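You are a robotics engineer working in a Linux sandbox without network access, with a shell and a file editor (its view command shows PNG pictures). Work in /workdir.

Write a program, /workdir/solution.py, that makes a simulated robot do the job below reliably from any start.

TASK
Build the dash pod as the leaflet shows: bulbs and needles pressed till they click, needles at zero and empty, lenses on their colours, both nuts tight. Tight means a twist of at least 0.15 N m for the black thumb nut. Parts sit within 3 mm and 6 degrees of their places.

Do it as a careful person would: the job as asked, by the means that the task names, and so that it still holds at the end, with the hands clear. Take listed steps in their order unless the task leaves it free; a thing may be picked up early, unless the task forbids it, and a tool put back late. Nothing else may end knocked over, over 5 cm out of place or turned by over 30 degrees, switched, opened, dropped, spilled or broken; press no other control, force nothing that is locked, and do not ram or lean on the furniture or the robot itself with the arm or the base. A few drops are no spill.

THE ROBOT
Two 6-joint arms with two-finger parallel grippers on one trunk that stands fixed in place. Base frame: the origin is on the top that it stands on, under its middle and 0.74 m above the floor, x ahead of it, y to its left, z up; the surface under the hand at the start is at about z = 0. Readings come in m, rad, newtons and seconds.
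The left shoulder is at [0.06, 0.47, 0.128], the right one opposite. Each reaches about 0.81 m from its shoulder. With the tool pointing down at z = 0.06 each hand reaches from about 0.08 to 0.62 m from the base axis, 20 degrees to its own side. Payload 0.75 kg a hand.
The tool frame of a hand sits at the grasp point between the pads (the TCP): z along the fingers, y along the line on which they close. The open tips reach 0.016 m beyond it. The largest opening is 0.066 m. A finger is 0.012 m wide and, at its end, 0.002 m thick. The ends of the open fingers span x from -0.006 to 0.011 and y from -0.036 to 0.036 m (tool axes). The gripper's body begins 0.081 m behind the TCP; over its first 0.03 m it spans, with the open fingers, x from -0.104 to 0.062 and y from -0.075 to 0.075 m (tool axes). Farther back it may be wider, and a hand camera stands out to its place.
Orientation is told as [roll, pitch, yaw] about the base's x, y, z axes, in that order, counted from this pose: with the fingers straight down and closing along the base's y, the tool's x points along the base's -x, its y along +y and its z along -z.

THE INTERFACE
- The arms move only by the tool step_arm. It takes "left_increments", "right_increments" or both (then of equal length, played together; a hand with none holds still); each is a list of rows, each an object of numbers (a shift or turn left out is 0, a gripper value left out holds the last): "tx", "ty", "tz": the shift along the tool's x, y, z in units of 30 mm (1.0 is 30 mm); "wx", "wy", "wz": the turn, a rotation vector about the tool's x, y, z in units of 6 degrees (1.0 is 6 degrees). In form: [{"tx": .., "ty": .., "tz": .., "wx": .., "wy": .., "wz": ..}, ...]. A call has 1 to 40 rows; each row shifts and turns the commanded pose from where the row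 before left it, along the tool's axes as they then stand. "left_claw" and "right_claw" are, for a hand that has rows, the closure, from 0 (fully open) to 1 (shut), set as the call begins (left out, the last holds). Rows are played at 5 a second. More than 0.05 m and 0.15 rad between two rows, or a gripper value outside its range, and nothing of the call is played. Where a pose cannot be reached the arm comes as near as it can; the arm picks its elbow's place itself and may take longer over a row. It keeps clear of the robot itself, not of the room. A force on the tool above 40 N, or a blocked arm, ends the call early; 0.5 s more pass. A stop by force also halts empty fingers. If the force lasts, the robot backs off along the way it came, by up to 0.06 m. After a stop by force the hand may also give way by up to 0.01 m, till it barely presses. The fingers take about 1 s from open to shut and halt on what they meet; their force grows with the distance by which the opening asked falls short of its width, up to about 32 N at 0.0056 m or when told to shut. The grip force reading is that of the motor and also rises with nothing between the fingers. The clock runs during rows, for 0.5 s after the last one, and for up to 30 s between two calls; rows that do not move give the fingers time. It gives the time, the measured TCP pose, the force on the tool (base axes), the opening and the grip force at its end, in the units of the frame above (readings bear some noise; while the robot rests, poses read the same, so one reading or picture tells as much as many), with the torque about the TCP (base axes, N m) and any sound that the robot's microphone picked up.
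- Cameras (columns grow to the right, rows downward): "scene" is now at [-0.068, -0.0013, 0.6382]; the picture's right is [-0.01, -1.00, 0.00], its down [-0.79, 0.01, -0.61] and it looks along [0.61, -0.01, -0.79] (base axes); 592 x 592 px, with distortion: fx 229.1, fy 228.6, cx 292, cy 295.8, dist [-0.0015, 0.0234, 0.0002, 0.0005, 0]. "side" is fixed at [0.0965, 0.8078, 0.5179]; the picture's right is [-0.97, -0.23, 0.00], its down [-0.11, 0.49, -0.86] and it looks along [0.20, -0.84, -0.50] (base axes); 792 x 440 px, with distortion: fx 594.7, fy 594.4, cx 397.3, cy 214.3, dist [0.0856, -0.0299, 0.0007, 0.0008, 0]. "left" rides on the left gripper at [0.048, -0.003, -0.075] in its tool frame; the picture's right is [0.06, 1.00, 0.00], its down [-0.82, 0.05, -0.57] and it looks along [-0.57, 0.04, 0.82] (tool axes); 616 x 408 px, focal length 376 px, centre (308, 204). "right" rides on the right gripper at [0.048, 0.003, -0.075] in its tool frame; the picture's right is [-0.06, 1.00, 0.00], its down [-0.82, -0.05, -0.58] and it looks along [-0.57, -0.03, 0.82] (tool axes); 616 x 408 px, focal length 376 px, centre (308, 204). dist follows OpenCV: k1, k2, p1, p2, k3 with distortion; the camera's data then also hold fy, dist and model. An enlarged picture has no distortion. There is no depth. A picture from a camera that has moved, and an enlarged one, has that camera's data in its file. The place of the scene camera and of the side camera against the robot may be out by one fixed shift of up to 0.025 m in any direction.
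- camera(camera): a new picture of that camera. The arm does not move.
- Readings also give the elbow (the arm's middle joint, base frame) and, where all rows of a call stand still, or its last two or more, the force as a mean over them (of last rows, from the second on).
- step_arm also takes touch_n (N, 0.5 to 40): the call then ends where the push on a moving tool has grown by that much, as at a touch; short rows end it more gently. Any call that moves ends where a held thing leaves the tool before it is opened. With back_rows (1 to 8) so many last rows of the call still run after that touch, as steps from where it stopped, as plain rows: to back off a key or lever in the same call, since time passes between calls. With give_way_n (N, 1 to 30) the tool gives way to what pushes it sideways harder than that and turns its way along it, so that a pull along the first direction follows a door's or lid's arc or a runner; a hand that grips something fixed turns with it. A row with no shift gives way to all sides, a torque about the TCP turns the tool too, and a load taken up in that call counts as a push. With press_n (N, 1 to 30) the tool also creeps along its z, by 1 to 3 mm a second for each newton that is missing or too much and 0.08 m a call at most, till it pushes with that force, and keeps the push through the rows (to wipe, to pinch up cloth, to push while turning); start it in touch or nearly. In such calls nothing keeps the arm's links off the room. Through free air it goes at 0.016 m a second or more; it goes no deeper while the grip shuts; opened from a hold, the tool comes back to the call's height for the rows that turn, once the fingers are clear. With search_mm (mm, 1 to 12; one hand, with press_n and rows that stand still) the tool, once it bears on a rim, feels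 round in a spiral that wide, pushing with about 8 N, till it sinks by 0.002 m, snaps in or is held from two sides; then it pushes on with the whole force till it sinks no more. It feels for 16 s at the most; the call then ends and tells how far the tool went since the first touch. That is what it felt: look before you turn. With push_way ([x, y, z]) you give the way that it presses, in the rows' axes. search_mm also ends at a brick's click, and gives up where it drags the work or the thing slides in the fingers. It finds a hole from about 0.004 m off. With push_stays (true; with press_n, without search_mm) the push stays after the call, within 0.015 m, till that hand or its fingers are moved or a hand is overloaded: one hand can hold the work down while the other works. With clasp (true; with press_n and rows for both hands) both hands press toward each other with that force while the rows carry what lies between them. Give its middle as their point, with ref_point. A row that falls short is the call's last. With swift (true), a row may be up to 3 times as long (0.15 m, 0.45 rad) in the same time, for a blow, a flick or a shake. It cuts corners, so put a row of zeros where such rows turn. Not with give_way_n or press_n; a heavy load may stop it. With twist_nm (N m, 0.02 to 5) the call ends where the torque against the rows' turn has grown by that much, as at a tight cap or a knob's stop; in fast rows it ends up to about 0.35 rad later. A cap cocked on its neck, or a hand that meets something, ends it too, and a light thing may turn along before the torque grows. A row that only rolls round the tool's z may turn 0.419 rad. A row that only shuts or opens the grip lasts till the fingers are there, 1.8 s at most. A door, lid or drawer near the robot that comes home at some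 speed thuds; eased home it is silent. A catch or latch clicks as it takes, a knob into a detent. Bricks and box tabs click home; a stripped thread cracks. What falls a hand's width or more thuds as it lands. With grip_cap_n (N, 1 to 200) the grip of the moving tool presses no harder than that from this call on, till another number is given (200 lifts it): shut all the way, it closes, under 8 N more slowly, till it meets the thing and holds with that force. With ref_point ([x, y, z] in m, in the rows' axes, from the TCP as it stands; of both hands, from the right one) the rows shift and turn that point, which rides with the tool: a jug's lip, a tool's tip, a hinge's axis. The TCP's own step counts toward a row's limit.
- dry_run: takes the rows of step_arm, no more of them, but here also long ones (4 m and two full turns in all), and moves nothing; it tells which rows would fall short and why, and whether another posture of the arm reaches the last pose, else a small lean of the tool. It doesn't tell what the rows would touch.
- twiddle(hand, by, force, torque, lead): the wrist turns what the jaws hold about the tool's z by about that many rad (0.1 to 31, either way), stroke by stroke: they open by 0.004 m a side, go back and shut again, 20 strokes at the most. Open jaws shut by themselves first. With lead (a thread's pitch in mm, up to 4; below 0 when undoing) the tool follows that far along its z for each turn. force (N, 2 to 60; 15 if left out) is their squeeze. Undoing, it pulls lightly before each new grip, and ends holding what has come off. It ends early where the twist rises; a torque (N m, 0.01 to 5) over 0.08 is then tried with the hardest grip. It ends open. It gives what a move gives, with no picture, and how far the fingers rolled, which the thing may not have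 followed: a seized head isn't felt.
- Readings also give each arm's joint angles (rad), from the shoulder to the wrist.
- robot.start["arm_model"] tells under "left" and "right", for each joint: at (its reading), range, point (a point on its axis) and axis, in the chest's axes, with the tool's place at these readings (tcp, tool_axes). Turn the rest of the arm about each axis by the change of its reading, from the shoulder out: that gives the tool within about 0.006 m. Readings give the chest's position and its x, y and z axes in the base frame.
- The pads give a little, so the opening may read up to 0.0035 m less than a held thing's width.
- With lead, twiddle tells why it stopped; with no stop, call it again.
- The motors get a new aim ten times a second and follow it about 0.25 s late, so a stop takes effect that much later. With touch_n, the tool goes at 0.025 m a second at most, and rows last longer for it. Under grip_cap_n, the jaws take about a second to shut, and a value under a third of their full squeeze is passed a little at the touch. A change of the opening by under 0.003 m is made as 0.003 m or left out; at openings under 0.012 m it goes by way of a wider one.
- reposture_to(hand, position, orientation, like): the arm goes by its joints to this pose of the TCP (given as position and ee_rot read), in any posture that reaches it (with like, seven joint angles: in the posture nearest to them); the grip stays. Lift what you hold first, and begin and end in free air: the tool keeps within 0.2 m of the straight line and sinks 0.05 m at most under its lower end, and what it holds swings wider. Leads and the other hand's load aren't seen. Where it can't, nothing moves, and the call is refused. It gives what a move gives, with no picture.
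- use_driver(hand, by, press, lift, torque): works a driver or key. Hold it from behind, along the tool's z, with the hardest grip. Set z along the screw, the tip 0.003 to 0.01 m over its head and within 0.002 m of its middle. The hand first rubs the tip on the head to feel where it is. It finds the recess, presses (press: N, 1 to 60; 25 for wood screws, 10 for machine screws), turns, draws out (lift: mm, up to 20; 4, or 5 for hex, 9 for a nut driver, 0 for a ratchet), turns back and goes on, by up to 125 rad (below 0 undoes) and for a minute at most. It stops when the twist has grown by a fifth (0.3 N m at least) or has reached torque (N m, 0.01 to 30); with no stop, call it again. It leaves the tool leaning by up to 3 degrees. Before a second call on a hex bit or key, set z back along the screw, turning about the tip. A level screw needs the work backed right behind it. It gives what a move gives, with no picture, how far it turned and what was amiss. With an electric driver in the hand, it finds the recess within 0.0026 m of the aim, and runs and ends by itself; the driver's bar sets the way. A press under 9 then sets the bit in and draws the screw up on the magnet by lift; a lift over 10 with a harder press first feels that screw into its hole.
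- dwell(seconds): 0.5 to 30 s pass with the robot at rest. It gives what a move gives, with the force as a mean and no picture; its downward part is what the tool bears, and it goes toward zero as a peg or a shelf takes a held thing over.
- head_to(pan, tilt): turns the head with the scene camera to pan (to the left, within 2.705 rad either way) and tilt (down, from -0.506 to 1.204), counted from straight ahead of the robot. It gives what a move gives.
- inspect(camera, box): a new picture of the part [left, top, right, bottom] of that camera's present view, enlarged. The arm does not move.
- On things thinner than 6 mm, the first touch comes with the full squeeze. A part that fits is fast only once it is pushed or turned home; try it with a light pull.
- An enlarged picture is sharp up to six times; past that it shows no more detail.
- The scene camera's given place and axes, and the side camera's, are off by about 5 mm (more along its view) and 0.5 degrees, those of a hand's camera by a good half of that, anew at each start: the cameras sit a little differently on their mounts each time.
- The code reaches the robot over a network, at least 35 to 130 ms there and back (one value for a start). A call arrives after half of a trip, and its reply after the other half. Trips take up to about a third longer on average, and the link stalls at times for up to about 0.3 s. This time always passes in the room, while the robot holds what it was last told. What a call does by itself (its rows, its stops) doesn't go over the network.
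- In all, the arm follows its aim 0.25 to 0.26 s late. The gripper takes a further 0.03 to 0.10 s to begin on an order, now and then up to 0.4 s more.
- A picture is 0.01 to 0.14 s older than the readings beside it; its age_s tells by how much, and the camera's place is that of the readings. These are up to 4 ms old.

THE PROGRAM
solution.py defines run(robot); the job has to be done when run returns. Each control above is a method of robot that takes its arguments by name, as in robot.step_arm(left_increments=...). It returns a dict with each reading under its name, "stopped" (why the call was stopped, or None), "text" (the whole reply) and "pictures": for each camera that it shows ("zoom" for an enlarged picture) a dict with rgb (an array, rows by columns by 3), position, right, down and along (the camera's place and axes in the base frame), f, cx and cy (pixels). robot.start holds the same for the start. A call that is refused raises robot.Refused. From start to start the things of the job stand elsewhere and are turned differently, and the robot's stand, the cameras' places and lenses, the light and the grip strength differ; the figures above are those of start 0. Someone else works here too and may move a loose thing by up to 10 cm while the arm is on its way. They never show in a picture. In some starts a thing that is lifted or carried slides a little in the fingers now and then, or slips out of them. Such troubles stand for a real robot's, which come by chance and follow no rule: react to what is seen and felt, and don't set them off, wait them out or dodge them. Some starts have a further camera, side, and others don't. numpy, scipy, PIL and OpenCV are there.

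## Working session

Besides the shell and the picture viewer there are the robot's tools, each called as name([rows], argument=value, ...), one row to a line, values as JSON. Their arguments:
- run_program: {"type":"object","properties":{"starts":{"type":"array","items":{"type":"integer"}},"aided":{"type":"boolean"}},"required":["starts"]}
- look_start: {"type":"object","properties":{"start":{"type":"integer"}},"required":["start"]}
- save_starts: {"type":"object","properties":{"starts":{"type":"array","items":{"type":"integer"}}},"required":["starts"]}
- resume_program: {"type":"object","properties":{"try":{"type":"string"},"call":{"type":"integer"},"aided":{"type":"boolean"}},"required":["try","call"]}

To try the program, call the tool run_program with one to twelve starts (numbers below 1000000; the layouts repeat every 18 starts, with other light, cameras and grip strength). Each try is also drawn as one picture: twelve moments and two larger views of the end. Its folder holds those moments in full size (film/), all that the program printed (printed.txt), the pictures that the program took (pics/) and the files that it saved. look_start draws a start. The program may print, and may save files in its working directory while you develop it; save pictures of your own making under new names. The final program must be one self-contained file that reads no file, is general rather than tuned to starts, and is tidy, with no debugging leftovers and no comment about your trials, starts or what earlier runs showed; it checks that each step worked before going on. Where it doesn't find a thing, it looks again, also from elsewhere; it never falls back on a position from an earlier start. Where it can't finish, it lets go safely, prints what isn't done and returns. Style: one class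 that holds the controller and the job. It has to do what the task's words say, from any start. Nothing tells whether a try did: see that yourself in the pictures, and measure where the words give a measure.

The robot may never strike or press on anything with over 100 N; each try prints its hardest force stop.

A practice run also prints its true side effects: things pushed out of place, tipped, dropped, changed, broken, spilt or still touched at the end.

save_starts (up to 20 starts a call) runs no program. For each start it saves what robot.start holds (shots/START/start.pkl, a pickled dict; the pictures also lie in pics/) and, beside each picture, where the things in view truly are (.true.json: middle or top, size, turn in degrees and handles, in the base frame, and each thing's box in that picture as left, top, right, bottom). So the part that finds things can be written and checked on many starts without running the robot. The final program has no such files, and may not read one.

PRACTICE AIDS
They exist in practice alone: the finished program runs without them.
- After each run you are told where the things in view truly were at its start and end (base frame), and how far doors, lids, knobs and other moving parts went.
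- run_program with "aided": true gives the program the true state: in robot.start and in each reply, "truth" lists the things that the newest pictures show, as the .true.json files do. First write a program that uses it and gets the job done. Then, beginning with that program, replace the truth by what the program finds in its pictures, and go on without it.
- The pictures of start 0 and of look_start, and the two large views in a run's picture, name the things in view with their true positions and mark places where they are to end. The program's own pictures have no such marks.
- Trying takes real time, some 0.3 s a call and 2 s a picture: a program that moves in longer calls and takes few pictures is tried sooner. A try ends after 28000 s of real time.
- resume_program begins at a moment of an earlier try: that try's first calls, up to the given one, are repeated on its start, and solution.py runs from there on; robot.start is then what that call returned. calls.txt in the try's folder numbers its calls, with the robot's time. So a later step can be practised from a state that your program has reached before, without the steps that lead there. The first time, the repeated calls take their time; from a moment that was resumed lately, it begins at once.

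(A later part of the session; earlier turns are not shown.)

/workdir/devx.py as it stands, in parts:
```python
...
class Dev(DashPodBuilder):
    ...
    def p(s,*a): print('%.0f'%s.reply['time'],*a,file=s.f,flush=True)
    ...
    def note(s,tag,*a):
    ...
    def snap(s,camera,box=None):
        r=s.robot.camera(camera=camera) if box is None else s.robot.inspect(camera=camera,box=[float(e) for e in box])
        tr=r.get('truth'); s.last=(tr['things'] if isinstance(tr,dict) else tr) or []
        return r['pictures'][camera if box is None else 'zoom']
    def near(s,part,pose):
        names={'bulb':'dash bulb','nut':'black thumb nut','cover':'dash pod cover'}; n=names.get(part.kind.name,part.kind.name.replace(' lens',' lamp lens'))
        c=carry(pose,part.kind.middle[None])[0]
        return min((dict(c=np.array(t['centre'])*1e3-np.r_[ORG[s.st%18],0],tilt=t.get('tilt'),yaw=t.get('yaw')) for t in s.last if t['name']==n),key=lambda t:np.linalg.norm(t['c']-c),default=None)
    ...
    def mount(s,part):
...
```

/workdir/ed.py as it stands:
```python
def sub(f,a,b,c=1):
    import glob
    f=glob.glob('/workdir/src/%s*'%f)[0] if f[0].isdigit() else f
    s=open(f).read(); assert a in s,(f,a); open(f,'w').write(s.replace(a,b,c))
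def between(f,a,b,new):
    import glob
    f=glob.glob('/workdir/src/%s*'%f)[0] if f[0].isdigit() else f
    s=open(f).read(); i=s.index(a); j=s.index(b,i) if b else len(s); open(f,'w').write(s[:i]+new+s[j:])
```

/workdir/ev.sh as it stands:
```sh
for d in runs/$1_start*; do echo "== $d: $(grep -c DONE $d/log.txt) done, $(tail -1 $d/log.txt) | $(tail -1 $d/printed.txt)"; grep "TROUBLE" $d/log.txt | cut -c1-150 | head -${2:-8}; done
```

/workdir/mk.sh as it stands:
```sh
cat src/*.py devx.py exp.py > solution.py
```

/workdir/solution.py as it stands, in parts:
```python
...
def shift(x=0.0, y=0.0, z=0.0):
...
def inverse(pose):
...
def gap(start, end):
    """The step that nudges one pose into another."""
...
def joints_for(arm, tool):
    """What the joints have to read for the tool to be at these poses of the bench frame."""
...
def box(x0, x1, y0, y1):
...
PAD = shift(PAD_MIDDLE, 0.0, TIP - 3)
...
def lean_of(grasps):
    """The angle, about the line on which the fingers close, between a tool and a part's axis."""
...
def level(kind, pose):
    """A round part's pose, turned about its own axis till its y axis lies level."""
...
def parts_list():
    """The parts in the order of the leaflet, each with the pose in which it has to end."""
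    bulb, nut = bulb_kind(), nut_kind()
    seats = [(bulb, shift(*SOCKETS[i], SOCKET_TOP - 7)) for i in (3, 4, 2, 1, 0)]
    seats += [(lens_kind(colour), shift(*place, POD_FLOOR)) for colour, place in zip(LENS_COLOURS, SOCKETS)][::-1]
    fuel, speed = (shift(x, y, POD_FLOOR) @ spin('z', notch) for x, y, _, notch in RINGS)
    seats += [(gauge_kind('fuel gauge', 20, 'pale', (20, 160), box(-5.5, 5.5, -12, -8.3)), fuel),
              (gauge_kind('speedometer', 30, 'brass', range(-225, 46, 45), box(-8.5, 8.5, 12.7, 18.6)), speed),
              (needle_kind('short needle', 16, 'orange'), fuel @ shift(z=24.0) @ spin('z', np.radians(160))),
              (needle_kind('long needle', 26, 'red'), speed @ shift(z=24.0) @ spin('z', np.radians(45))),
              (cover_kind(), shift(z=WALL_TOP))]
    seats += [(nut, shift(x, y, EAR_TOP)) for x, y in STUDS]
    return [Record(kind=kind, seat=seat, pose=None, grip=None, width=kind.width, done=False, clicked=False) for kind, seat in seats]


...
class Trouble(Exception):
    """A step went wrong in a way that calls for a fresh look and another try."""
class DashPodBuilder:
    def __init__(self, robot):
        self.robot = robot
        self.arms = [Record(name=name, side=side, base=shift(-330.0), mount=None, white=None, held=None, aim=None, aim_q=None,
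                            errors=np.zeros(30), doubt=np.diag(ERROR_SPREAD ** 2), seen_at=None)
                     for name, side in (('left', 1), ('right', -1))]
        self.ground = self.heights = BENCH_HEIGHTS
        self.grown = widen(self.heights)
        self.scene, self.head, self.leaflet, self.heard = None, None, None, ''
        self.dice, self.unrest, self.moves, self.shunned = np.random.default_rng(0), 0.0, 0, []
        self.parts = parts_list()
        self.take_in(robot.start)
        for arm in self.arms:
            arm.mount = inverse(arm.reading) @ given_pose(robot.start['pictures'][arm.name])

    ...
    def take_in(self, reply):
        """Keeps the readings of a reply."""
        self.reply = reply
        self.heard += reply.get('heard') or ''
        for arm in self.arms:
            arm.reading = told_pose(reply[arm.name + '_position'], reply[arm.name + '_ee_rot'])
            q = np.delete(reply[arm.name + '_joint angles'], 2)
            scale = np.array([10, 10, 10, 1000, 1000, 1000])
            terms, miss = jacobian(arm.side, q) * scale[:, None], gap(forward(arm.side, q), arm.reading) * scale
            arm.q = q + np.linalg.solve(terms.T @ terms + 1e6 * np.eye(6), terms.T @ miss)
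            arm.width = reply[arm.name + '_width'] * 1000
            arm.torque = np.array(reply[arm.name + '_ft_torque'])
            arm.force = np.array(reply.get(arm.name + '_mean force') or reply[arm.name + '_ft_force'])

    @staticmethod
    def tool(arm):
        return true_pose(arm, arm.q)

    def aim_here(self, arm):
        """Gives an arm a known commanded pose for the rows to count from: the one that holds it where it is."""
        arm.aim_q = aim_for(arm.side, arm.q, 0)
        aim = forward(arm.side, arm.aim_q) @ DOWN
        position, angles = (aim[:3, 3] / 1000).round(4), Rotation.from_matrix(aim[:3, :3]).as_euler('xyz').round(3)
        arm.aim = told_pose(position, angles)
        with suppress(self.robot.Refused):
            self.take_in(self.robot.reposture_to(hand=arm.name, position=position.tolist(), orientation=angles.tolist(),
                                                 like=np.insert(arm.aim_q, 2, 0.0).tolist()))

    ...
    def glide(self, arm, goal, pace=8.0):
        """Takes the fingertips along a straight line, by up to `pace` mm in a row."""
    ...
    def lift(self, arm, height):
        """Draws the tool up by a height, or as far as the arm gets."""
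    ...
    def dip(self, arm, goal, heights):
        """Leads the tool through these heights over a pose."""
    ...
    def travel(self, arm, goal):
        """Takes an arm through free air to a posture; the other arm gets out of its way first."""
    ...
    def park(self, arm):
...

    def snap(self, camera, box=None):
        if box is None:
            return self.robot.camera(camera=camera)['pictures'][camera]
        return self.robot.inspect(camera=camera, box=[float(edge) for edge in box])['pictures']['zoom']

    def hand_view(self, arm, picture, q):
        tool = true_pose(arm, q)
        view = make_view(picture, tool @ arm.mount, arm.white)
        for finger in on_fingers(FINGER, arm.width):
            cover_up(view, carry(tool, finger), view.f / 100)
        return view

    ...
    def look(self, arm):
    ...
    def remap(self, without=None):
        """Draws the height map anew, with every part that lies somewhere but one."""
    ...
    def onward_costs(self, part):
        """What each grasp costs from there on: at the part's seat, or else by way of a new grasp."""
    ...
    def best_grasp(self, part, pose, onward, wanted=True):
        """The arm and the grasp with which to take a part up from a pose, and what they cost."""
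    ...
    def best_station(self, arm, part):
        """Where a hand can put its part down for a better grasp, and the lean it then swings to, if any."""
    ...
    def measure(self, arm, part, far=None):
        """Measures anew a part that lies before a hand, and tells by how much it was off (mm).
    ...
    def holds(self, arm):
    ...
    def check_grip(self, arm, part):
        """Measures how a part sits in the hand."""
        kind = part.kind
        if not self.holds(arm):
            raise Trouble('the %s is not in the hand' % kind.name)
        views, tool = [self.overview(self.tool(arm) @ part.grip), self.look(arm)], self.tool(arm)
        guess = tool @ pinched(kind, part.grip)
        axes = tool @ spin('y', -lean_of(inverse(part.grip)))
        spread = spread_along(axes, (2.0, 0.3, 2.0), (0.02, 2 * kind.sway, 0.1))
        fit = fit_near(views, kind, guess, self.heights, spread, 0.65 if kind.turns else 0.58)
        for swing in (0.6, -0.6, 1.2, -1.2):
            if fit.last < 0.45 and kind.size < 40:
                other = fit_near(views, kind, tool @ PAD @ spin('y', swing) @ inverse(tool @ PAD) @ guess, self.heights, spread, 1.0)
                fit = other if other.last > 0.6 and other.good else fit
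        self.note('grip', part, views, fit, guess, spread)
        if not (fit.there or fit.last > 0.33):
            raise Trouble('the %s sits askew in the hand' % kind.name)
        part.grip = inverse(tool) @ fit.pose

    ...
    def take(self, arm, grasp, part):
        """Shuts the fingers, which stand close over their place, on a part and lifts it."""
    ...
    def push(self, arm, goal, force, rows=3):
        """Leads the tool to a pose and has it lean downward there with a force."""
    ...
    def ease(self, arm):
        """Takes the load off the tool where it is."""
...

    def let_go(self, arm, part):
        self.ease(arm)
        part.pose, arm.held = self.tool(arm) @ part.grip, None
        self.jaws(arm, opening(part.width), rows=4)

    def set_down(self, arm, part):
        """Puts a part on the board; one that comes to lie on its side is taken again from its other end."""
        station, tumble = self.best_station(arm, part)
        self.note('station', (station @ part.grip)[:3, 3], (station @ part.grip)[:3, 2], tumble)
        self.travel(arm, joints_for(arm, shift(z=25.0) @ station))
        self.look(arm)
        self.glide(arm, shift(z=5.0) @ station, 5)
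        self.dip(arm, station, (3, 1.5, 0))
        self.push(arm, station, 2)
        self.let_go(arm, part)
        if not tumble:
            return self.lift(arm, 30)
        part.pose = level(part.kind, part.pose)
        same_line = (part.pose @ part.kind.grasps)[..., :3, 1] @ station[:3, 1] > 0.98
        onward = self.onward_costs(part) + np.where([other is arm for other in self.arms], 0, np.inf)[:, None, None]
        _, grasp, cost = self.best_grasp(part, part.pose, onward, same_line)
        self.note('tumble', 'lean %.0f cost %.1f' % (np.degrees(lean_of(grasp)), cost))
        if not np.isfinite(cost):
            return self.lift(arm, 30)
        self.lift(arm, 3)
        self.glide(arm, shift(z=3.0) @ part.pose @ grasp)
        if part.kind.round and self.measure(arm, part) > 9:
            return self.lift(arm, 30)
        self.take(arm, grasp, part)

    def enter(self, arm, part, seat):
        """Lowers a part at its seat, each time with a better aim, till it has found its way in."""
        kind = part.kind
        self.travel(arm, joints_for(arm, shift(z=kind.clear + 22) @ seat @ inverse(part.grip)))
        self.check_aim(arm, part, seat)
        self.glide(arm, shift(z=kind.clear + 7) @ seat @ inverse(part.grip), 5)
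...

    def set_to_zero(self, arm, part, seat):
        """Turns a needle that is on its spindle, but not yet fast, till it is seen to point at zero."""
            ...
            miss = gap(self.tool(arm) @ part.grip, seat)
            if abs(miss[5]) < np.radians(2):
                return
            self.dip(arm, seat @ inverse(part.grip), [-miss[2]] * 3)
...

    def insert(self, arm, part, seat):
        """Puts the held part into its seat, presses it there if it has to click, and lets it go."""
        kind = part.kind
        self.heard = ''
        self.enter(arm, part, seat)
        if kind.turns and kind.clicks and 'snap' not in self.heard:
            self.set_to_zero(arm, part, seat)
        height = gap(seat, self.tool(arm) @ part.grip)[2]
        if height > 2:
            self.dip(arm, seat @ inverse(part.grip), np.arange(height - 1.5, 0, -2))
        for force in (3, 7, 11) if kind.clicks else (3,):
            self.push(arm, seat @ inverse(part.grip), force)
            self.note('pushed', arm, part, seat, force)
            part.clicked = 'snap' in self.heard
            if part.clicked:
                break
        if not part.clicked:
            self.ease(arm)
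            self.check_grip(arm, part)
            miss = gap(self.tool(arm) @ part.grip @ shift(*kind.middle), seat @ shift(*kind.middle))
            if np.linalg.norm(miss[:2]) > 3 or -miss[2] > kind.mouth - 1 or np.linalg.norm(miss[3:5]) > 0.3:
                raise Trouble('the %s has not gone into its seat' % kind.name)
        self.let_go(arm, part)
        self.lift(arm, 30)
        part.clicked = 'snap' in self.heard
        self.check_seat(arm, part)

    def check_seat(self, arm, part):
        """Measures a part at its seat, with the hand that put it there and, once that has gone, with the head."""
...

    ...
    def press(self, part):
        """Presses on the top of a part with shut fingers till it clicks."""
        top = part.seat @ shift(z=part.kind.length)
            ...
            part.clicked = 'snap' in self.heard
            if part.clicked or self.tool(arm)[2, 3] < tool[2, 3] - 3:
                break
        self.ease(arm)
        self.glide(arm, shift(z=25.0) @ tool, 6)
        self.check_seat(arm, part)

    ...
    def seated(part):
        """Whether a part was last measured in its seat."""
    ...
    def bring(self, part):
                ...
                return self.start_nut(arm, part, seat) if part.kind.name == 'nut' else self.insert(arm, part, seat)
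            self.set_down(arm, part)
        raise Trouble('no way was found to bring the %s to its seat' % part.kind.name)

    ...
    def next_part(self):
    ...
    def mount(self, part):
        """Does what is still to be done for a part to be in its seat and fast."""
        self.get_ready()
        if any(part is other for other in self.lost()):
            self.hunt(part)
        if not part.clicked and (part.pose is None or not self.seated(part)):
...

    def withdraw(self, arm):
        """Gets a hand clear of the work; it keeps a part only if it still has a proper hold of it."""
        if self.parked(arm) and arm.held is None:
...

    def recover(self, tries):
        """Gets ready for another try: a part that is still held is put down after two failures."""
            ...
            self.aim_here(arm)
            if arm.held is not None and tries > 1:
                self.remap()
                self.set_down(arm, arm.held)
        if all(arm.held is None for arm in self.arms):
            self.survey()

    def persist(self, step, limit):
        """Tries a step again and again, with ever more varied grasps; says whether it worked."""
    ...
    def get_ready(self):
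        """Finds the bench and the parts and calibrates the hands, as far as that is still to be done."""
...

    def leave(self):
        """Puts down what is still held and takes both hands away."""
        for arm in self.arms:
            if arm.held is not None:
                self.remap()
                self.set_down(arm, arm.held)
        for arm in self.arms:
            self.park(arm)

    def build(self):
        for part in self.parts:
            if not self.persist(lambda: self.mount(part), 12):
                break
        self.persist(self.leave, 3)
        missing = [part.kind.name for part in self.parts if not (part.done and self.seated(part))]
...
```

```bash
cd /workdir && cat > t.py <<'E'
from ed import *
sub('50',"self.scene, self.head, self.leaflet, self.heard = None, None, None, ''","self.scene, self.head, self.leaflet = None, None, None")
sub('50',"""        self.heard += reply.get('heard') or ''
""","")
sub('50',"""_ft_force'])

    @staticmethod
    def tool""","""_ft_force'])
        self.listen(reply)

    def listen(self, reply):
        \"\"\"A snap or a pop tells that the bulb or needle nearest to a hand has gone home or come loose.\"\"\"
        sounds = reply.get('heard') or ''
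        handled = [part for part in self.parts if part.kind.clicks and part.grip is not None]
        if handled and ('snap' in sounds or 'pop' in sounds):
            tips = np.array([self.tool(arm) @ PAD for arm in self.arms])[:, :3, 3]
            part = min(handled, key=lambda other: np.linalg.norm(tips - other.seat[:3, 3], axis=1).min())
            part.clicked, part.sounded = 'pop' not in sounds, True
            part.done &= part.clicked

    @staticmethod
    def tool""")
between('50',"    def snap(self","    def hand_view","""    def snap(self, camera, box=None):
        reply = self.robot.camera(camera=camera) if box is None else self.robot.inspect(camera=camera, box=box.tolist())
        self.listen(reply)
        return reply['pictures'][camera if box is None else 'zoom']

""")
sub('37',"""    return [Record(kind=kind, seat=seat, pose=None, grip=None, width=kind.width, done=False, clicked=False) for kind, seat in seats]""",
"""    return [Record(kind=kind, seat=seat, pose=None, grip=None, width=kind.width, done=False, clicked=False, sounded=False)
            for kind, seat in seats]""")
sub('70',"""    def let_go(self, arm, part):
        self.ease(arm)
""","""    def let_go(self, arm, part):
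""")
sub('70',"""        self.push(arm, station, 2)
""","""        self.push(arm, station, 2)
        self.ease(arm)
""")
between('70',"    def insert(","    def check_seat","""    def insert(self, arm, part, seat):
        \"\"\"Puts the held part into its seat, presses it there if it has to click, and lets it go.\"\"\"
        kind = part.kind
        self.enter(arm, part, seat)
        if kind.turns and kind.clicks:
            self.set_to_zero(arm, part, seat)
        height = gap(seat, self.tool(arm) @ part.grip)[2]
        if height > 2:
            self.dip(arm, seat @ inverse(part.grip), np.arange(height - 1.5, 0, -2))
        for force in (3, 7, 11) if kind.clicks else (3,):
            if not part.clicked:
                self.push(arm, seat @ inverse(part.grip), force)
                self.note('pushed', arm, part, seat, force)
        self.ease(arm)
        if not part.clicked:
            self.check_grip(arm, part)
            miss = gap(self.tool(arm) @ part.grip @ shift(*kind.middle), seat @ shift(*kind.middle))
            if np.linalg.norm(miss[:2]) > 3 or -miss[2] > kind.mouth - 1 or np.linalg.norm(miss[3:5]) > 0.3:
                raise Trouble('the %s has not gone into its seat' % kind.name)
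        if part is not self.next_part():
            raise Trouble('the %s has come loose' % self.next_part().kind.name)
        self.let_go(arm, part)
        self.lift(arm, 30)
        self.check_seat(arm, part)

""")
sub('70',"""            if abs(miss[5]) < np.radians(2):
""","""            if abs(miss[5]) < np.radians(2) or part.clicked:
""")
sub('70',"""        self.heard = ''
""","")
sub('70',"""            part.clicked = 'snap' in self.heard
            if part.clicked or self.tool(arm)[2, 3] < tool[2, 3] - 3:
                break
""","""            if part.clicked or self.tool(arm)[2, 3] < tool[2, 3] - 3:
                break
        else:
            part.clicked = part.sounded
""")
sub('70','''"""Presses on the top of a part with shut fingers till it clicks."""''','''"""Presses on a part with shut fingers till it clicks; one that has clicked before may also just bear it."""''')
sub('80',"""        self.get_ready()
        if any(""","""        self.get_ready()
        self.empty_hands(part)
        if any(""")
sub('80',"""        if not self.holds(arm):
            arm.held = None
""","""        if arm.held is not None and arm.held.clicked:
            self.let_go(arm, arm.held)
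        elif not self.holds(arm):
            arm.held = None
""")
sub('80','''it keeps a part only if it still has a proper hold of it."""''','''it keeps a part only if that is loose and properly held."""''')
sub('80',"""            if arm.held is not None and tries > 1:
                self.remap()
                self.set_down(arm, arm.held)
""","""        if tries > 1:
            self.empty_hands()
""")
sub('80',"""    def recover(""","""    def empty_hands(self, but=None):
        for arm in self.arms:
            while arm.held is not None and arm.held is not but:
                self.remap()
                self.set_down(arm, arm.held)

    def recover(""")
between('80',"    def leave(",None,'''    def leave(self):
        """Puts down what is still held and takes both hands away."""
        self.empty_hands()
        for arm in self.arms:
            self.park(arm)

    def build(self):
        for _ in range(2 * len(self.parts)):
            if self.next_part().done or not self.persist(lambda: self.mount(self.next_part()), 12):
                break
        self.persist(self.leave, 3)
        missing = [part.kind.name for part in self.parts if not (part.done and self.seated(part))]
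        print('Not done: ' + ', '.join(missing) if missing else 'The dash pod is built.')
''')
# set_down no longer takes the part up again by itself
between('70',"    def set_down(","    def enter(",'''    def set_down(self, arm, part, again=False):
        """Puts a part on the board; one that comes to lie on its side may be taken again from its other end."""
        station, tumble = self.best_station(arm, part)
        self.note('station', (station @ part.grip)[:3, 3], (station @ part.grip)[:3, 2], tumble)
        self.travel(arm, joints_for(arm, shift(z=25.0) @ station))
        self.look(arm)
        self.glide(arm, shift(z=5.0) @ station, 5)
        self.dip(arm, station, (3, 1.5, 0))
        self.push(arm, station, 2)
        self.ease(arm)
        self.let_go(arm, part)
        if not (tumble and again):
            return self.lift(arm, 30)
        part.pose = level(part.kind, part.pose)
        same_line = (part.pose @ part.kind.grasps)[..., :3, 1] @ station[:3, 1] > 0.98
        onward = self.onward_costs(part) + np.where([other is arm for other in self.arms], 0, np.inf)[:, None, None]
        _, grasp, cost = self.best_grasp(part, part.pose, onward, same_line)
        self.note('tumble', 'lean %.0f cost %.1f' % (np.degrees(lean_of(grasp)), cost))
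        if not np.isfinite(cost):
            return self.lift(arm, 30)
        self.lift(arm, 3)
        self.glide(arm, shift(z=3.0) @ part.pose @ grasp)
        if part.kind.round and self.measure(arm, part) > 9:
            return self.lift(arm, 30)
        self.take(arm, grasp, part)

''')
sub('70',"            self.set_down(arm, part)\n","            self.set_down(arm, part, again=True)\n")
sub('80',"            while arm.held is not None and arm.held is not but:","            if arm.held is not None and arm.held is not but:")
sub('devx.py',"        tr=r.get('truth'); s.last=","        s.listen(r)\n        if r.get('heard'): s.p('   REPLY cam',r['heard'])\n        tr=r.get('truth'); s.last=")
E
python t.py && sh mk.sh && python -c "import solution" && grep -n "heard" solution.py; python -m pyflakes solution.py 2>/dev/null | head
```

```text
1142:        sounds = reply.get('heard') or ''
2176:        if r.get('heard'): s.p('   REPLY cam',r['heard'])
```

```bash
cd /workdir && cat > t.py <<'E'
from ed import *
between('50',"    def snap(self","    def hand_view","""    def snap(self, camera, box=None):
        \"\"\"A picture from a camera, or an enlarged one of a part of its view.\"\"\"
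        if box is None:
            reply = self.robot.camera(camera=camera)
        else:
            reply = self.robot.inspect(camera=camera, box=[float(edge) for edge in box])
        self.listen(reply)
        return reply['pictures'][camera if box is None else 'zoom']

""")
between('devx.py',"    def snap(s","    def near(","""    def listen(s,r):
        super().listen(r)
        if r.get('heard') and 'left_position' not in r: s.p('   REPLY cam',r['heard'])
        tr=r.get('truth')
        if r.get('pictures') and 'left_position' not in r or s.snapping: s.last=(tr['things'] if isinstance(tr,dict) else tr) or []
    snapping=False
    def snap(s,*a):
        s.snapping=True; r=super().snap(*a); s.snapping=False; return r
""")
sub('devx.py',"if r.get('heard') and 'left_position' not in r:","if r.get('heard') and s.snapping:")
sub('devx.py',"if r.get('pictures') and 'left_position' not in r or s.snapping:","if s.snapping:")
E
python t.py && sh mk.sh && python -c "import solution" && du -sh runs && df -h /workdir | tail -1
```

```text
3.9G	runs
/dev/vda        252G  5.5G   76G   7% /
```

run_program(starts=[108,109,110,111,112,113,114,115,116,117], aided=true)

```text
start 108: the program ran to its end; ended at 1624 s after 969 calls; force stops 0; side effects: none; picture: runs/045_start108/film.png
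truly, at the start (base frame, m): green lamp lens middle [0.337, 0.254, 0.027], turned -94.0 degrees; blue lamp lens middle [0.315, 0.15, 0.027], turned -90.0 degrees; red lamp lens middle [0.383, 0.328, 0.027], turned 93.0 degrees; orange lamp lens middle [0.315, 0.202, 0.027], turned -90.0 degrees; speedometer middle [0.41, 0.183, 0.027], turned -90.0 degrees; fuel gauge middle [0.457, 0.352, 0.023], turned -56.0 degrees; dash pod cover middle [0.411, -0.248, 0.034], turned -90.0 degrees; dash bulb middle [0.275, 0.292, 0.018], turned 176.0 degrees; dash bulb middle [0.196, 0.265, 0.012], turned 180.0 degrees; dash bulb middle [0.25, 0.215, 0.025], turned -90.0 degrees; dash bulb middle [0.223, 0.147, 0.018], turned 2.0 degrees; dash bulb middle [0.216, 0.093, 0.018], turned 51.0 degrees; long needle middle [0.236, -0.131, 0.017], turned 52.0 degrees; short needle middle [0.255, -0.231, 0.017], turned -90.0 degrees; black thumb nut middle [0.25, -0.285, 0.019], turned -90.0 degrees; black thumb nut middle [0.301, -0.282, 0.019], turned 84.0 degrees
truly, at the end (base frame, m): green lamp lens middle [0.323, 0.041, 0.041], turned -52.0 degrees; blue lamp lens middle [0.323, 0.007, 0.041], turned -32.0 degrees; red lamp lens middle [0.322, -0.027, 0.041], turned 170.0 degrees; orange lamp lens middle [0.322, -0.061, 0.041], turned 179.0 degrees; speedometer middle [0.375, 0.018, 0.041], turned -90.0 degrees; fuel gauge middle [0.381, -0.064, 0.041], turned -91.0 degrees; dash pod cover middle [0.36, -0.01, 0.06], turned -90.0 degrees; dash bulb middle [0.355, -0.027, 0.039], turned 151.0 degrees; dash bulb middle [0.322, 0.007, 0.039], turned 166.0 degrees; dash bulb middle [0.322, -0.061, 0.039], turned 44.0 degrees; dash bulb middle [0.322, 0.041, 0.039], turned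 54.0 degrees; dash bulb middle [0.322, -0.027, 0.039], turned -164.0 degrees; long needle middle [0.369, 0.021, 0.055], turned -90.0 degrees; short needle middle [0.381, -0.056, 0.055], turned -91.0 degrees; black thumb nut middle [0.375, -0.106, 0.072], turned 153.0 degrees; black thumb nut middle [0.376, 0.086, 0.072], turned -175.0 degrees
Trouble: the speedometer is not where it was
The dash pod is built.

start 109: the program ran to its end; ended at 1526 s after 910 calls; force stops 0; side effects: none; picture: runs/045_start109/film.png
truly, at the start (base frame, m): green lamp lens middle [0.326, 0.201, 0.027], turned -123.0 degrees; blue lamp lens middle [0.315, 0.1, 0.027], turned -90.0 degrees; red lamp lens middle [0.328, 0.308, 0.015], turned -135.0 degrees; orange lamp lens middle [0.315, 0.152, 0.027], turned -90.0 degrees; speedometer middle [0.44, 0.111, 0.027], turned -140.0 degrees; fuel gauge middle [0.404, 0.311, 0.021], turned -109.0 degrees; dash pod cover middle [0.411, -0.298, 0.034], turned -90.0 degrees; dash bulb middle [0.19, 0.235, 0.006], turned 162.0 degrees; dash bulb middle [0.224, 0.219, 0.018], turned -82.0 degrees; dash bulb middle [0.22, 0.155, 0.018], turned 167.0 degrees; dash bulb middle [0.194, 0.12, 0.006], turned 147.0 degrees; dash bulb middle [0.235, 0.066, 0.018], turned -105.0 degrees; long needle middle [0.217, -0.179, 0.017], turned 140.0 degrees; short needle middle [0.251, -0.283, 0.017], turned -177.0 degrees; black thumb nut middle [0.251, -0.397, 0.019], turned 119.0 degrees; black thumb nut middle [0.326, -0.4, 0.019], turned -128.0 degrees
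truly, at the end (base frame, m): green lamp lens middle [0.322, -0.009, 0.041], turned -108.0 degrees; blue lamp lens middle [0.322, -0.043, 0.041], turned 133.0 degrees; red lamp lens middle [0.322, -0.077, 0.041], turned -27.0 degrees; orange lamp lens middle [0.322, -0.111, 0.041], turned 4.0 degrees; speedometer middle [0.375, -0.031, 0.041], turned -91.0 degrees; fuel gauge middle [0.381, -0.114, 0.041], turned -90.0 degrees; dash pod cover middle [0.36, -0.06, 0.06], turned -90.0 degrees; dash bulb middle [0.322, -0.111, 0.039], turned 135.0 degrees; dash bulb middle [0.322, -0.077, 0.039], turned -168.0 degrees; dash bulb middle [0.355, -0.077, 0.039], turned -90.0 degrees; dash bulb middle [0.322, -0.009, 0.039], turned 31.0 degrees; dash bulb middle [0.322, -0.043, 0.039], turned 149.0 degrees; long needle middle [0.369, -0.028, 0.055], turned -90.0 degrees; short needle middle [0.381, -0.107, 0.055], turned -91.0 degrees; black thumb nut middle [0.375, -0.156, 0.072], turned -166.0 degrees; black thumb nut middle [0.376, 0.036, 0.072], turned -178.0 degrees
Trouble: the fuel gauge is not where it was
The dash pod is built.

start 110: the program ran to its end; ended at 2697 s after 1369 calls; force stops 0; side effects: none; picture: runs/045_start110/film.png
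truly, at the start (base frame, m): green lamp lens middle [0.361, 0.221, 0.027], turned 21.0 degrees; blue lamp lens middle [0.295, 0.082, 0.027], turned -2.0 degrees; red lamp lens middle [0.29, 0.251, 0.027], turned -5.0 degrees; orange lamp lens middle [0.33, 0.178, 0.027], turned -50.0 degrees; speedometer middle [0.426, 0.112, 0.027], turned 89.0 degrees; fuel gauge middle [0.446, 0.194, 0.027], turned -134.0 degrees; dash pod cover middle [0.411, -0.298, 0.034], turned -90.0 degrees; dash bulb middle [0.246, 0.277, 0.018], turned 8.0 degrees; dash bulb middle [0.229, 0.205, 0.018], turned 13.0 degrees; dash bulb middle [0.213, 0.13, 0.018], turned 27.0 degrees; dash bulb middle [0.145, 0.2, 0.006], turned -34.0 degrees; dash bulb middle [0.236, 0.043, 0.018], turned 123.0 degrees; long needle middle [0.211, -0.144, 0.017], turned -142.0 degrees; short needle middle [0.26, -0.225, 0.017], turned -48.0 degrees; black thumb nut middle [0.228, -0.321, 0.019], turned 35.0 degrees; black thumb nut middle [0.321, -0.301, 0.019], turned -50.0 degrees
truly, at the end (base frame, m): green lamp lens middle [0.321, -0.007, 0.041], turned 109.0 degrees; blue lamp lens middle [0.321, -0.041, 0.041], turned -69.0 degrees; red lamp lens middle [0.322, -0.075, 0.041], turned 113.0 degrees; orange lamp lens middle [0.322, -0.109, 0.041], turned -151.0 degrees; speedometer middle [0.374, -0.03, 0.041], turned -90.0 degrees; fuel gauge middle [0.38, -0.111, 0.041], turned -89.0 degrees; dash pod cover middle [0.359, -0.058, 0.06], turned -90.0 degrees; dash bulb middle [0.321, -0.041, 0.039], turned -163.0 degrees; dash bulb middle [0.321, -0.007, 0.039], turned 0.0 degrees; dash bulb middle [0.354, -0.075, 0.039], turned 161.0 degrees; dash bulb middle [0.322, -0.109, 0.039], turned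 46.0 degrees; dash bulb middle [0.321, -0.075, 0.039], turned -60.0 degrees; long needle middle [0.368, -0.027, 0.055], turned -90.0 degrees; short needle middle [0.38, -0.104, 0.055], turned -89.0 degrees; black thumb nut middle [0.374, 0.038, 0.072], turned 83.0 degrees; black thumb nut middle [0.389, -0.001, 0.072], turned 28.0 degrees
Trouble: the bulb has not gone into its seat
Trouble: the left arm was stopped: stopped in row 4 (left hand): the held thing left the tool; the commanded pose is now the measured one
Trouble: the nut is nowhere to be seen
Trouble: no finger can get at the nut
Trouble: no finger can get at the nut
Trouble: no finger can get at the nut
Trouble: no finger can get at the nut
Trouble: no finger can get at the nut
Trouble: no finger can get at the nut
Trouble: no finger can get at the nut
Trouble: no finger can get at the nut
Trouble: no finger can get at the nut
Trouble: no finger can get at the nut
Trouble: the nut is nowhere to be seen
Not done: nut

start 111: the program ran to its end; ended at 1605 s after 975 calls; force stops 0; side effects: none; picture: runs/045_start111/film.png
truly, at the start (base frame, m): green lamp lens middle [0.345, 0.353, 0.027], turned -5.0 degrees; blue lamp lens middle [0.311, 0.24, 0.027], turned 27.0 degrees; red lamp lens middle [0.307, 0.466, 0.01], turned 2.0 degrees; orange lamp lens middle [0.315, 0.302, 0.027], turned -90.0 degrees; speedometer middle [0.41, 0.283, 0.027], turned -90.0 degrees; fuel gauge middle [0.403, 0.436, 0.027], turned -60.0 degrees; dash pod cover middle [0.447, -0.243, 0.031], turned 4.0 degrees; dash bulb middle [0.256, 0.428, 0.018], turned -86.0 degrees; dash bulb middle [0.201, 0.314, 0.006], turned -154.0 degrees; dash bulb middle [0.215, 0.265, 0.018], turned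 45.0 degrees; dash bulb middle [0.25, 0.275, 0.025], turned -90.0 degrees; dash bulb middle [0.224, 0.207, 0.018], turned -23.0 degrees; long needle middle [0.171, 0.017, 0.005], turned -56.0 degrees; short needle middle [0.255, -0.069, 0.017], turned -150.0 degrees; black thumb nut middle [0.255, -0.205, 0.019], turned 11.0 degrees; black thumb nut middle [0.309, -0.183, 0.019], turned -175.0 degrees
truly, at the end (base frame, m): green lamp lens middle [0.322, 0.141, 0.041], turned -109.0 degrees; blue lamp lens middle [0.322, 0.107, 0.041], turned 73.0 degrees; red lamp lens middle [0.322, 0.072, 0.041], turned -75.0 degrees; orange lamp lens middle [0.322, 0.039, 0.041], turned -53.0 degrees; speedometer middle [0.376, 0.118, 0.041], turned -90.0 degrees; fuel gauge middle [0.381, 0.036, 0.041], turned -92.0 degrees; dash pod cover middle [0.36, 0.089, 0.06], turned -90.0 degrees; dash bulb middle [0.323, 0.107, 0.039], turned -165.0 degrees; dash bulb middle [0.323, 0.141, 0.039], turned 73.0 degrees; dash bulb middle [0.322, 0.072, 0.039], turned 163.0 degrees; dash bulb middle [0.322, 0.039, 0.039], turned -129.0 degrees; dash bulb middle [0.355, 0.072, 0.039], turned 76.0 degrees; long needle middle [0.37, 0.121, 0.055], turned -90.0 degrees; short needle middle [0.381, 0.044, 0.055], turned -91.0 degrees; black thumb nut middle [0.375, -0.007, 0.072], turned -103.0 degrees; black thumb nut middle [0.376, 0.185, 0.072], turned 62.0 degrees
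The dash pod is built.

start 112: the program ran to its end; ended at 1662 s after 963 calls; force stops 0; side effects: none; picture: runs/045_start112/film.png
truly, at the start (base frame, m): green lamp lens middle [0.33, 0.313, 0.027], turned 5.0 degrees; blue lamp lens middle [0.315, 0.2, 0.027], turned -90.0 degrees; red lamp lens middle [0.368, 0.413, 0.01], turned 1.0 degrees; orange lamp lens middle [0.315, 0.252, 0.027], turned -90.0 degrees; speedometer middle [0.41, 0.233, 0.027], turned -90.0 degrees; fuel gauge middle [0.448, 0.31, 0.027], turned 88.0 degrees; dash pod cover middle [0.411, -0.198, 0.034], turned -90.0 degrees; dash bulb middle [0.249, 0.383, 0.018], turned 1.0 degrees; dash bulb middle [0.219, 0.318, 0.018], turned 15.0 degrees; dash bulb middle [0.278, 0.248, 0.018], turned -123.0 degrees; dash bulb middle [0.214, 0.267, 0.018], turned 51.0 degrees; dash bulb middle [0.213, 0.181, 0.018], turned -2.0 degrees; long needle middle [0.249, -0.124, 0.017], turned -90.0 degrees; short needle middle [0.286, -0.166, 0.017], turned -90.0 degrees; black thumb nut middle [0.259, -0.282, 0.019], turned 44.0 degrees; black thumb nut middle [0.305, -0.299, 0.019], turned -37.0 degrees
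truly, at the end (base frame, m): green lamp lens middle [0.323, 0.091, 0.041], turned -56.0 degrees; blue lamp lens middle [0.323, 0.057, 0.041], turned -38.0 degrees; red lamp lens middle [0.323, 0.023, 0.041], turned -150.0 degrees; orange lamp lens middle [0.322, -0.012, 0.041], turned -164.0 degrees; speedometer middle [0.376, 0.068, 0.041], turned -90.0 degrees; fuel gauge middle [0.381, -0.014, 0.041], turned -90.0 degrees; dash pod cover middle [0.36, 0.039, 0.06], turned -90.0 degrees; dash bulb middle [0.323, 0.023, 0.039], turned 180.0 degrees; dash bulb middle [0.323, 0.091, 0.039], turned 165.0 degrees; dash bulb middle [0.323, 0.057, 0.039], turned 15.0 degrees; dash bulb middle [0.323, -0.011, 0.039], turned 59.0 degrees; dash bulb middle [0.356, 0.023, 0.039], turned 61.0 degrees; long needle middle [0.37, 0.071, 0.055], turned -90.0 degrees; short needle middle [0.381, -0.006, 0.055], turned -90.0 degrees; black thumb nut middle [0.376, -0.056, 0.072], turned -45.0 degrees; black thumb nut middle [0.376, 0.136, 0.072], turned -23.0 degrees
The dash pod is built.

start 113: the program ran to its end; ended at 1509 s after 936 calls; force stops 0; side effects: none; picture: runs/045_start113/film.png
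truly, at the start (base frame, m): green lamp lens middle [0.326, 0.342, 0.027], turned -165.0 degrees; blue lamp lens middle [0.258, 0.214, 0.027], turned -136.0 degrees; red lamp lens middle [0.298, 0.421, 0.01], turned -4.0 degrees; orange lamp lens middle [0.249, 0.276, 0.027], turned 51.0 degrees; speedometer middle [0.343, 0.231, 0.027], turned -172.0 degrees; fuel gauge middle [0.384, 0.362, 0.027], turned -37.0 degrees; dash pod cover middle [0.398, -0.276, 0.032], turned 176.0 degrees; dash bulb middle [0.217, 0.406, 0.006], turned -127.0 degrees; dash bulb middle [0.199, 0.363, 0.018], turned -89.0 degrees; dash bulb middle [0.167, 0.271, 0.018], turned -67.0 degrees; dash bulb middle [0.2, 0.225, 0.025], turned -90.0 degrees; dash bulb middle [0.168, 0.159, 0.018], turned 28.0 degrees; long needle middle [0.171, -0.088, 0.017], turned 118.0 degrees; short needle middle [0.216, -0.113, 0.017], turned -111.0 degrees; black thumb nut middle [0.202, -0.204, 0.019], turned -130.0 degrees; black thumb nut middle [0.255, -0.255, 0.019], turned -90.0 degrees
truly, at the end (base frame, m): green lamp lens middle [0.272, 0.091, 0.041], turned -166.0 degrees; blue lamp lens middle [0.272, 0.057, 0.041], turned -94.0 degrees; red lamp lens middle [0.272, 0.023, 0.041], turned -61.0 degrees; orange lamp lens middle [0.272, -0.012, 0.041], turned -150.0 degrees; speedometer middle [0.325, 0.069, 0.041], turned -90.0 degrees; fuel gauge middle [0.331, -0.013, 0.041], turned -90.0 degrees; dash pod cover middle [0.31, 0.04, 0.06], turned -90.0 degrees; dash bulb middle [0.272, 0.057, 0.039], turned 14.0 degrees; dash bulb middle [0.272, 0.091, 0.039], turned 10.0 degrees; dash bulb middle [0.305, 0.023, 0.039], turned -178.0 degrees; dash bulb middle [0.272, -0.011, 0.039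], turned -48.0 degrees; dash bulb middle [0.272, 0.023, 0.039], turned -165.0 degrees; long needle middle [0.319, 0.072, 0.055], turned -90.0 degrees; short needle middle [0.331, -0.006, 0.055], turned -91.0 degrees; black thumb nut middle [0.325, 0.136, 0.072], turned 162.0 degrees; black thumb nut middle [0.325, -0.056, 0.072], turned -38.0 degrees
Trouble: the left arm was stopped: stopped in row 6 (left hand): the held thing left the tool; the commanded pose is now the measured one
The dash pod is built.

start 114: the program ran to its end; ended at 1493 s after 915 calls; force stops 0; side effects: none; picture: runs/045_start114/film.png
truly, at the start (base frame, m): green lamp lens middle [0.383, 0.31, 0.027], turned 115.0 degrees; blue lamp lens middle [0.315, 0.2, 0.027], turned -90.0 degrees; red lamp lens middle [0.374, 0.363, 0.027], turned 79.0 degrees; orange lamp lens middle [0.315, 0.252, 0.027], turned -90.0 degrees; speedometer middle [0.421, 0.23, 0.027], turned -36.0 degrees; fuel gauge middle [0.437, 0.316, 0.027], turned 104.0 degrees; dash pod cover middle [0.411, -0.198, 0.034], turned -90.0 degrees; dash bulb middle [0.263, 0.376, 0.018], turned 1.0 degrees; dash bulb middle [0.25, 0.305, 0.025], turned -90.0 degrees; dash bulb middle [0.22, 0.285, 0.018], turned -87.0 degrees; dash bulb middle [0.25, 0.225, 0.025], turned -90.0 degrees; dash bulb middle [0.273, 0.153, 0.018], turned 10.0 degrees; long needle middle [0.255, -0.098, 0.017], turned -177.0 degrees; short needle middle [0.255, -0.181, 0.017], turned -90.0 degrees; black thumb nut middle [0.265, -0.233, 0.019], turned -69.0 degrees; black thumb nut middle [0.31, -0.227, 0.019], turned 77.0 degrees
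truly, at the end (base frame, m): green lamp lens middle [0.322, 0.091, 0.041], turned 113.0 degrees; blue lamp lens middle [0.323, 0.057, 0.041], turned -34.0 degrees; red lamp lens middle [0.323, 0.022, 0.041], turned 110.0 degrees; orange lamp lens middle [0.323, -0.012, 0.041], turned -39.0 degrees; speedometer middle [0.375, 0.069, 0.041], turned -90.0 degrees; fuel gauge middle [0.382, -0.013, 0.041], turned -90.0 degrees; dash pod cover middle [0.36, 0.039, 0.06], turned -90.0 degrees; dash bulb middle [0.323, 0.057, 0.039], turned -164.0 degrees; dash bulb middle [0.356, 0.023, 0.039], turned 40.0 degrees; dash bulb middle [0.323, 0.023, 0.039], turned 171.0 degrees; dash bulb middle [0.323, -0.011, 0.039], turned 10.0 degrees; dash bulb middle [0.322, 0.091, 0.039], turned -178.0 degrees; long needle middle [0.369, 0.072, 0.055], turned -90.0 degrees; short needle middle [0.382, -0.006, 0.055], turned -91.0 degrees; black thumb nut middle [0.376, -0.056, 0.072], turned 180.0 degrees; black thumb nut middle [0.375, 0.136, 0.072], turned 37.0 degrees
The dash pod is built.

start 115: the program ran to its end; ended at 1764 s after 1013 calls; force stops 0; side effects: none; picture: runs/045_start115/film.png
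truly, at the start (base frame, m): green lamp lens middle [0.424, 0.26, 0.027], turned -6.0 degrees; blue lamp lens middle [0.315, 0.15, 0.027], turned -90.0 degrees; red lamp lens middle [0.417, 0.334, 0.027], turned -154.0 degrees; orange lamp lens middle [0.314, 0.231, 0.027], turned 79.0 degrees; speedometer middle [0.41, 0.183, 0.027], turned -90.0 degrees; fuel gauge middle [0.291, 0.337, 0.027], turned -97.0 degrees; dash pod cover middle [0.411, -0.248, 0.034], turned -90.0 degrees; dash bulb middle [0.25, 0.295, 0.025], turned -90.0 degrees; dash bulb middle [0.25, 0.255, 0.025], turned -90.0 degrees; dash bulb middle [0.25, 0.215, 0.025], turned -90.0 degrees; dash bulb middle [0.227, 0.161, 0.018], turned 8.0 degrees; dash bulb middle [0.25, 0.135, 0.025], turned -90.0 degrees; long needle middle [0.251, -0.147, 0.017], turned -171.0 degrees; short needle middle [0.288, -0.247, 0.017], turned 139.0 degrees; black thumb nut middle [0.191, -0.266, 0.012], turned 88.0 degrees; black thumb nut middle [0.321, -0.339, 0.019], turned -111.0 degrees
truly, at the end (base frame, m): green lamp lens middle [0.322, 0.042, 0.041], turned 64.0 degrees; blue lamp lens middle [0.322, 0.007, 0.041], turned -6.0 degrees; red lamp lens middle [0.322, -0.027, 0.041], turned -117.0 degrees; orange lamp lens middle [0.323, -0.061, 0.041], turned -120.0 degrees; speedometer middle [0.376, 0.019, 0.041], turned -89.0 degrees; fuel gauge middle [0.381, -0.062, 0.041], turned -90.0 degrees; dash pod cover middle [0.361, -0.01, 0.06], turned -90.0 degrees; dash bulb middle [0.322, 0.007, 0.039], turned 42.0 degrees; dash bulb middle [0.322, -0.027, 0.039], turned 54.0 degrees; dash bulb middle [0.355, -0.027, 0.039], turned 7.0 degrees; dash bulb middle [0.322, 0.041, 0.039], turned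 -164.0 degrees; dash bulb middle [0.322, -0.061, 0.039], turned 44.0 degrees; long needle middle [0.37, 0.022, 0.055], turned -90.0 degrees; short needle middle [0.381, -0.055, 0.055], turned -90.0 degrees; black thumb nut middle [0.375, -0.106, 0.072], turned 153.0 degrees; black thumb nut middle [0.375, 0.086, 0.072], turned 129.0 degrees
Trouble: the fuel gauge has slid in the hand
The dash pod is built.

start 116: the program ran to its end; ended at 1609 s after 941 calls; force stops 0; side effects: none; picture: runs/045_start116/film.png
truly, at the start (base frame, m): green lamp lens middle [0.334, 0.289, 0.027], turned 158.0 degrees; blue lamp lens middle [0.315, 0.2, 0.027], turned -90.0 degrees; red lamp lens middle [0.33, 0.405, 0.015], turned 127.0 degrees; orange lamp lens middle [0.315, 0.252, 0.027], turned -90.0 degrees; speedometer middle [0.446, 0.212, 0.027], turned 149.0 degrees; fuel gauge middle [0.427, 0.378, 0.027], turned 178.0 degrees; dash pod cover middle [0.411, -0.198, 0.034], turned -90.0 degrees; dash bulb middle [0.242, 0.381, 0.018], turned 22.0 degrees; dash bulb middle [0.25, 0.305, 0.025], turned -90.0 degrees; dash bulb middle [0.224, 0.268, 0.018], turned 13.0 degrees; dash bulb middle [0.25, 0.225, 0.025], turned -90.0 degrees; dash bulb middle [0.213, 0.174, 0.018], turned 4.0 degrees; long needle middle [0.249, -0.124, 0.017], turned -90.0 degrees; short needle middle [0.255, -0.181, 0.017], turned -90.0 degrees; black thumb nut middle [0.216, -0.289, 0.019], turned 162.0 degrees; black thumb nut middle [0.318, -0.282, 0.019], turned 174.0 degrees
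truly, at the end (base frame, m): green lamp lens middle [0.323, 0.091, 0.041], turned -155.0 degrees; blue lamp lens middle [0.323, 0.057, 0.041], turned 73.0 degrees; red lamp lens middle [0.323, 0.024, 0.041], turned -158.0 degrees; orange lamp lens middle [0.323, -0.01, 0.041], turned 61.0 degrees; speedometer middle [0.376, 0.068, 0.041], turned -90.0 degrees; fuel gauge middle [0.382, -0.014, 0.041], turned -90.0 degrees; dash pod cover middle [0.361, 0.04, 0.06], turned -90.0 degrees; dash bulb middle [0.323, 0.023, 0.039], turned -164.0 degrees; dash bulb middle [0.356, 0.023, 0.039], turned -39.0 degrees; dash bulb middle [0.323, 0.091, 0.039], turned 164.0 degrees; dash bulb middle [0.323, -0.011, 0.039], turned -31.0 degrees; dash bulb middle [0.323, 0.057, 0.039], turned 172.0 degrees; long needle middle [0.37, 0.071, 0.055], turned -90.0 degrees; short needle middle [0.382, -0.006, 0.055], turned -90.0 degrees; black thumb nut middle [0.375, -0.056, 0.072], turned 65.0 degrees; black thumb nut middle [0.376, 0.136, 0.072], turned 140.0 degrees
The dash pod is built.

start 117: the program ran to its end; ended at 810 s after 562 calls; force stops 0; side effects: none; picture: runs/045_start117/film.png
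truly, at the start (base frame, m): green lamp lens middle [0.265, 0.251, 0.027], turned 66.0 degrees; blue lamp lens middle [0.215, 0.15, 0.027], turned -90.0 degrees; red lamp lens middle [0.287, 0.312, 0.027], turned -104.0 degrees; orange lamp lens middle [0.215, 0.202, 0.027], turned -90.0 degrees; speedometer middle [0.291, 0.162, 0.027], turned -134.0 degrees; fuel gauge middle [0.361, 0.341, 0.027], turned 135.0 degrees; dash pod cover middle [0.311, -0.248, 0.034], turned -90.0 degrees; dash bulb middle [0.103, 0.336, 0.006], turned 8.0 degrees; dash bulb middle [0.12, 0.236, 0.018], turned 54.0 degrees; dash bulb middle [0.175, 0.185, 0.018], turned 55.0 degrees; dash bulb middle [0.099, 0.173, 0.006], turned 155.0 degrees; dash bulb middle [0.15, 0.135, 0.025], turned -90.0 degrees; long needle middle [0.149, -0.174, 0.017], turned -90.0 degrees; short needle middle [0.189, -0.199, 0.017], turned 95.0 degrees; black thumb nut middle [0.139, -0.346, 0.019], turned 180.0 degrees; black thumb nut middle [0.207, -0.269, 0.019], turned 9.0 degrees
truly, at the end (base frame, m): green lamp lens middle [0.265, 0.251, 0.027], turned 66.0 degrees; blue lamp lens middle [0.215, 0.15, 0.027], turned -90.0 degrees; red lamp lens middle [0.287, 0.312, 0.027], turned -104.0 degrees; orange lamp lens middle [0.215, 0.202, 0.027], turned -90.0 degrees; speedometer middle [0.291, 0.162, 0.027], turned -134.0 degrees; fuel gauge middle [0.361, 0.341, 0.027], turned 135.0 degrees; dash pod cover middle [0.311, -0.248, 0.034], turned -90.0 degrees; dash bulb middle [0.103, 0.336, 0.006], turned 8.0 degrees; dash bulb middle [0.256, -0.027, 0.039], turned 163.0 degrees; dash bulb middle [0.223, -0.028, 0.039], turned 102.0 degrees; dash bulb middle [0.099, 0.173, 0.006], turned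 155.0 degrees; dash bulb middle [0.223, -0.062, 0.039], turned -116.0 degrees; long needle middle [0.149, -0.174, 0.017], turned -90.0 degrees; short needle middle [0.189, -0.199, 0.017], turned 96.0 degrees; black thumb nut middle [0.139, -0.346, 0.019], turned 180.0 degrees; black thumb nut middle [0.207, -0.269, 0.019], turned 9.0 degrees
Trouble: the bulb does not go into its seat
Trouble: the bulb is not in its seat
Trouble: the bulb is not where it was
Trouble: the bulb is not where it was
Trouble: the bulb is not where it was
Trouble: the bulb is not where it was
Trouble: the bulb is not where it was
Trouble: the bulb is not where it was
Trouble: the bulb is not where it was
Trouble: the bulb is not where it was
Trouble: the bulb is not where it was
Trouble: the bulb is not where it was
Not done: bulb, bulb, bulb, orange lens, red lens, blue lens, green lens, fuel gauge, speedometer, short needle, long needle, cover, nut, nut
```

```bash
cd /workdir && sh ev.sh 045 3; grep -n "=====\|TROUBLE" runs/045_start117/log.txt | head -12
```

```text
== runs/045_start108: 16 done, 1624 END real 1825 cpu 144 rss 346 | The dash pod is built.
887 TROUBLE the speedometer is not where it was
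== runs/045_start109: 16 done, 1526 END real 1734 cpu 124 rss 337 | The dash pod is built.
771 TROUBLE the fuel gauge is not where it was
== runs/045_start110: 15 done, 2697 END real 2489 cpu 306 rss 375 | Not done: nut
338 TROUBLE the bulb has not gone into its seat
1297 TROUBLE the left arm was stopped: stopped in row 4 (left hand): the held thing left the tool; the commanded pose is now the measured one
1688 TROUBLE the nut is nowhere to be seen
== runs/045_start111: 16 done, 1605 END real 1860 cpu 152 rss 356 | The dash pod is built.
== runs/045_start112: 16 done, 1662 END real 1770 cpu 129 rss 307 | The dash pod is built.
== runs/045_start113: 16 done, 1509 END real 1704 cpu 128 rss 336 | The dash pod is built.
817 TROUBLE the left arm was stopped: stopped in row 6 (left hand): the held thing left the tool; the commanded pose is now the measured one
== runs/045_start114: 16 done, 1493 END real 1688 cpu 132 rss 327 | The dash pod is built.
== runs/045_start115: 16 done, 1764 END real 1919 cpu 148 rss 279 | The dash pod is built.
934 TROUBLE the fuel gauge has slid in the hand
== runs/045_start116: 16 done, 1608 END real 1899 cpu 132 rss 278 | The dash pod is built.
== runs/045_start117: 2 done, 810 END real 931 cpu 163 rss 361 | Not done: bulb, bulb, bulb, orange lens, red lens, blue lens, green lens, fuel gauge, speedometer, short needle, long needle, cover, nut, nut
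453 TROUBLE the bulb does not go into its seat
491 TROUBLE the bulb is not in its seat
510 TROUBLE the bulb is not where it was
1:0 ===== bulb
76:240 ===== bulb
120:346 ===== bulb
175:453 TROUBLE the bulb does not go into its seat
176:458 ===== bulb
190:491 TROUBLE the bulb is not in its seat
207:493 ===== bulb
211:510 TROUBLE the bulb is not where it was
228:524 ===== bulb
232:543 TROUBLE the bulb is not where it was
249:557 ===== bulb
253:575 TROUBLE the bulb is not where it was
```

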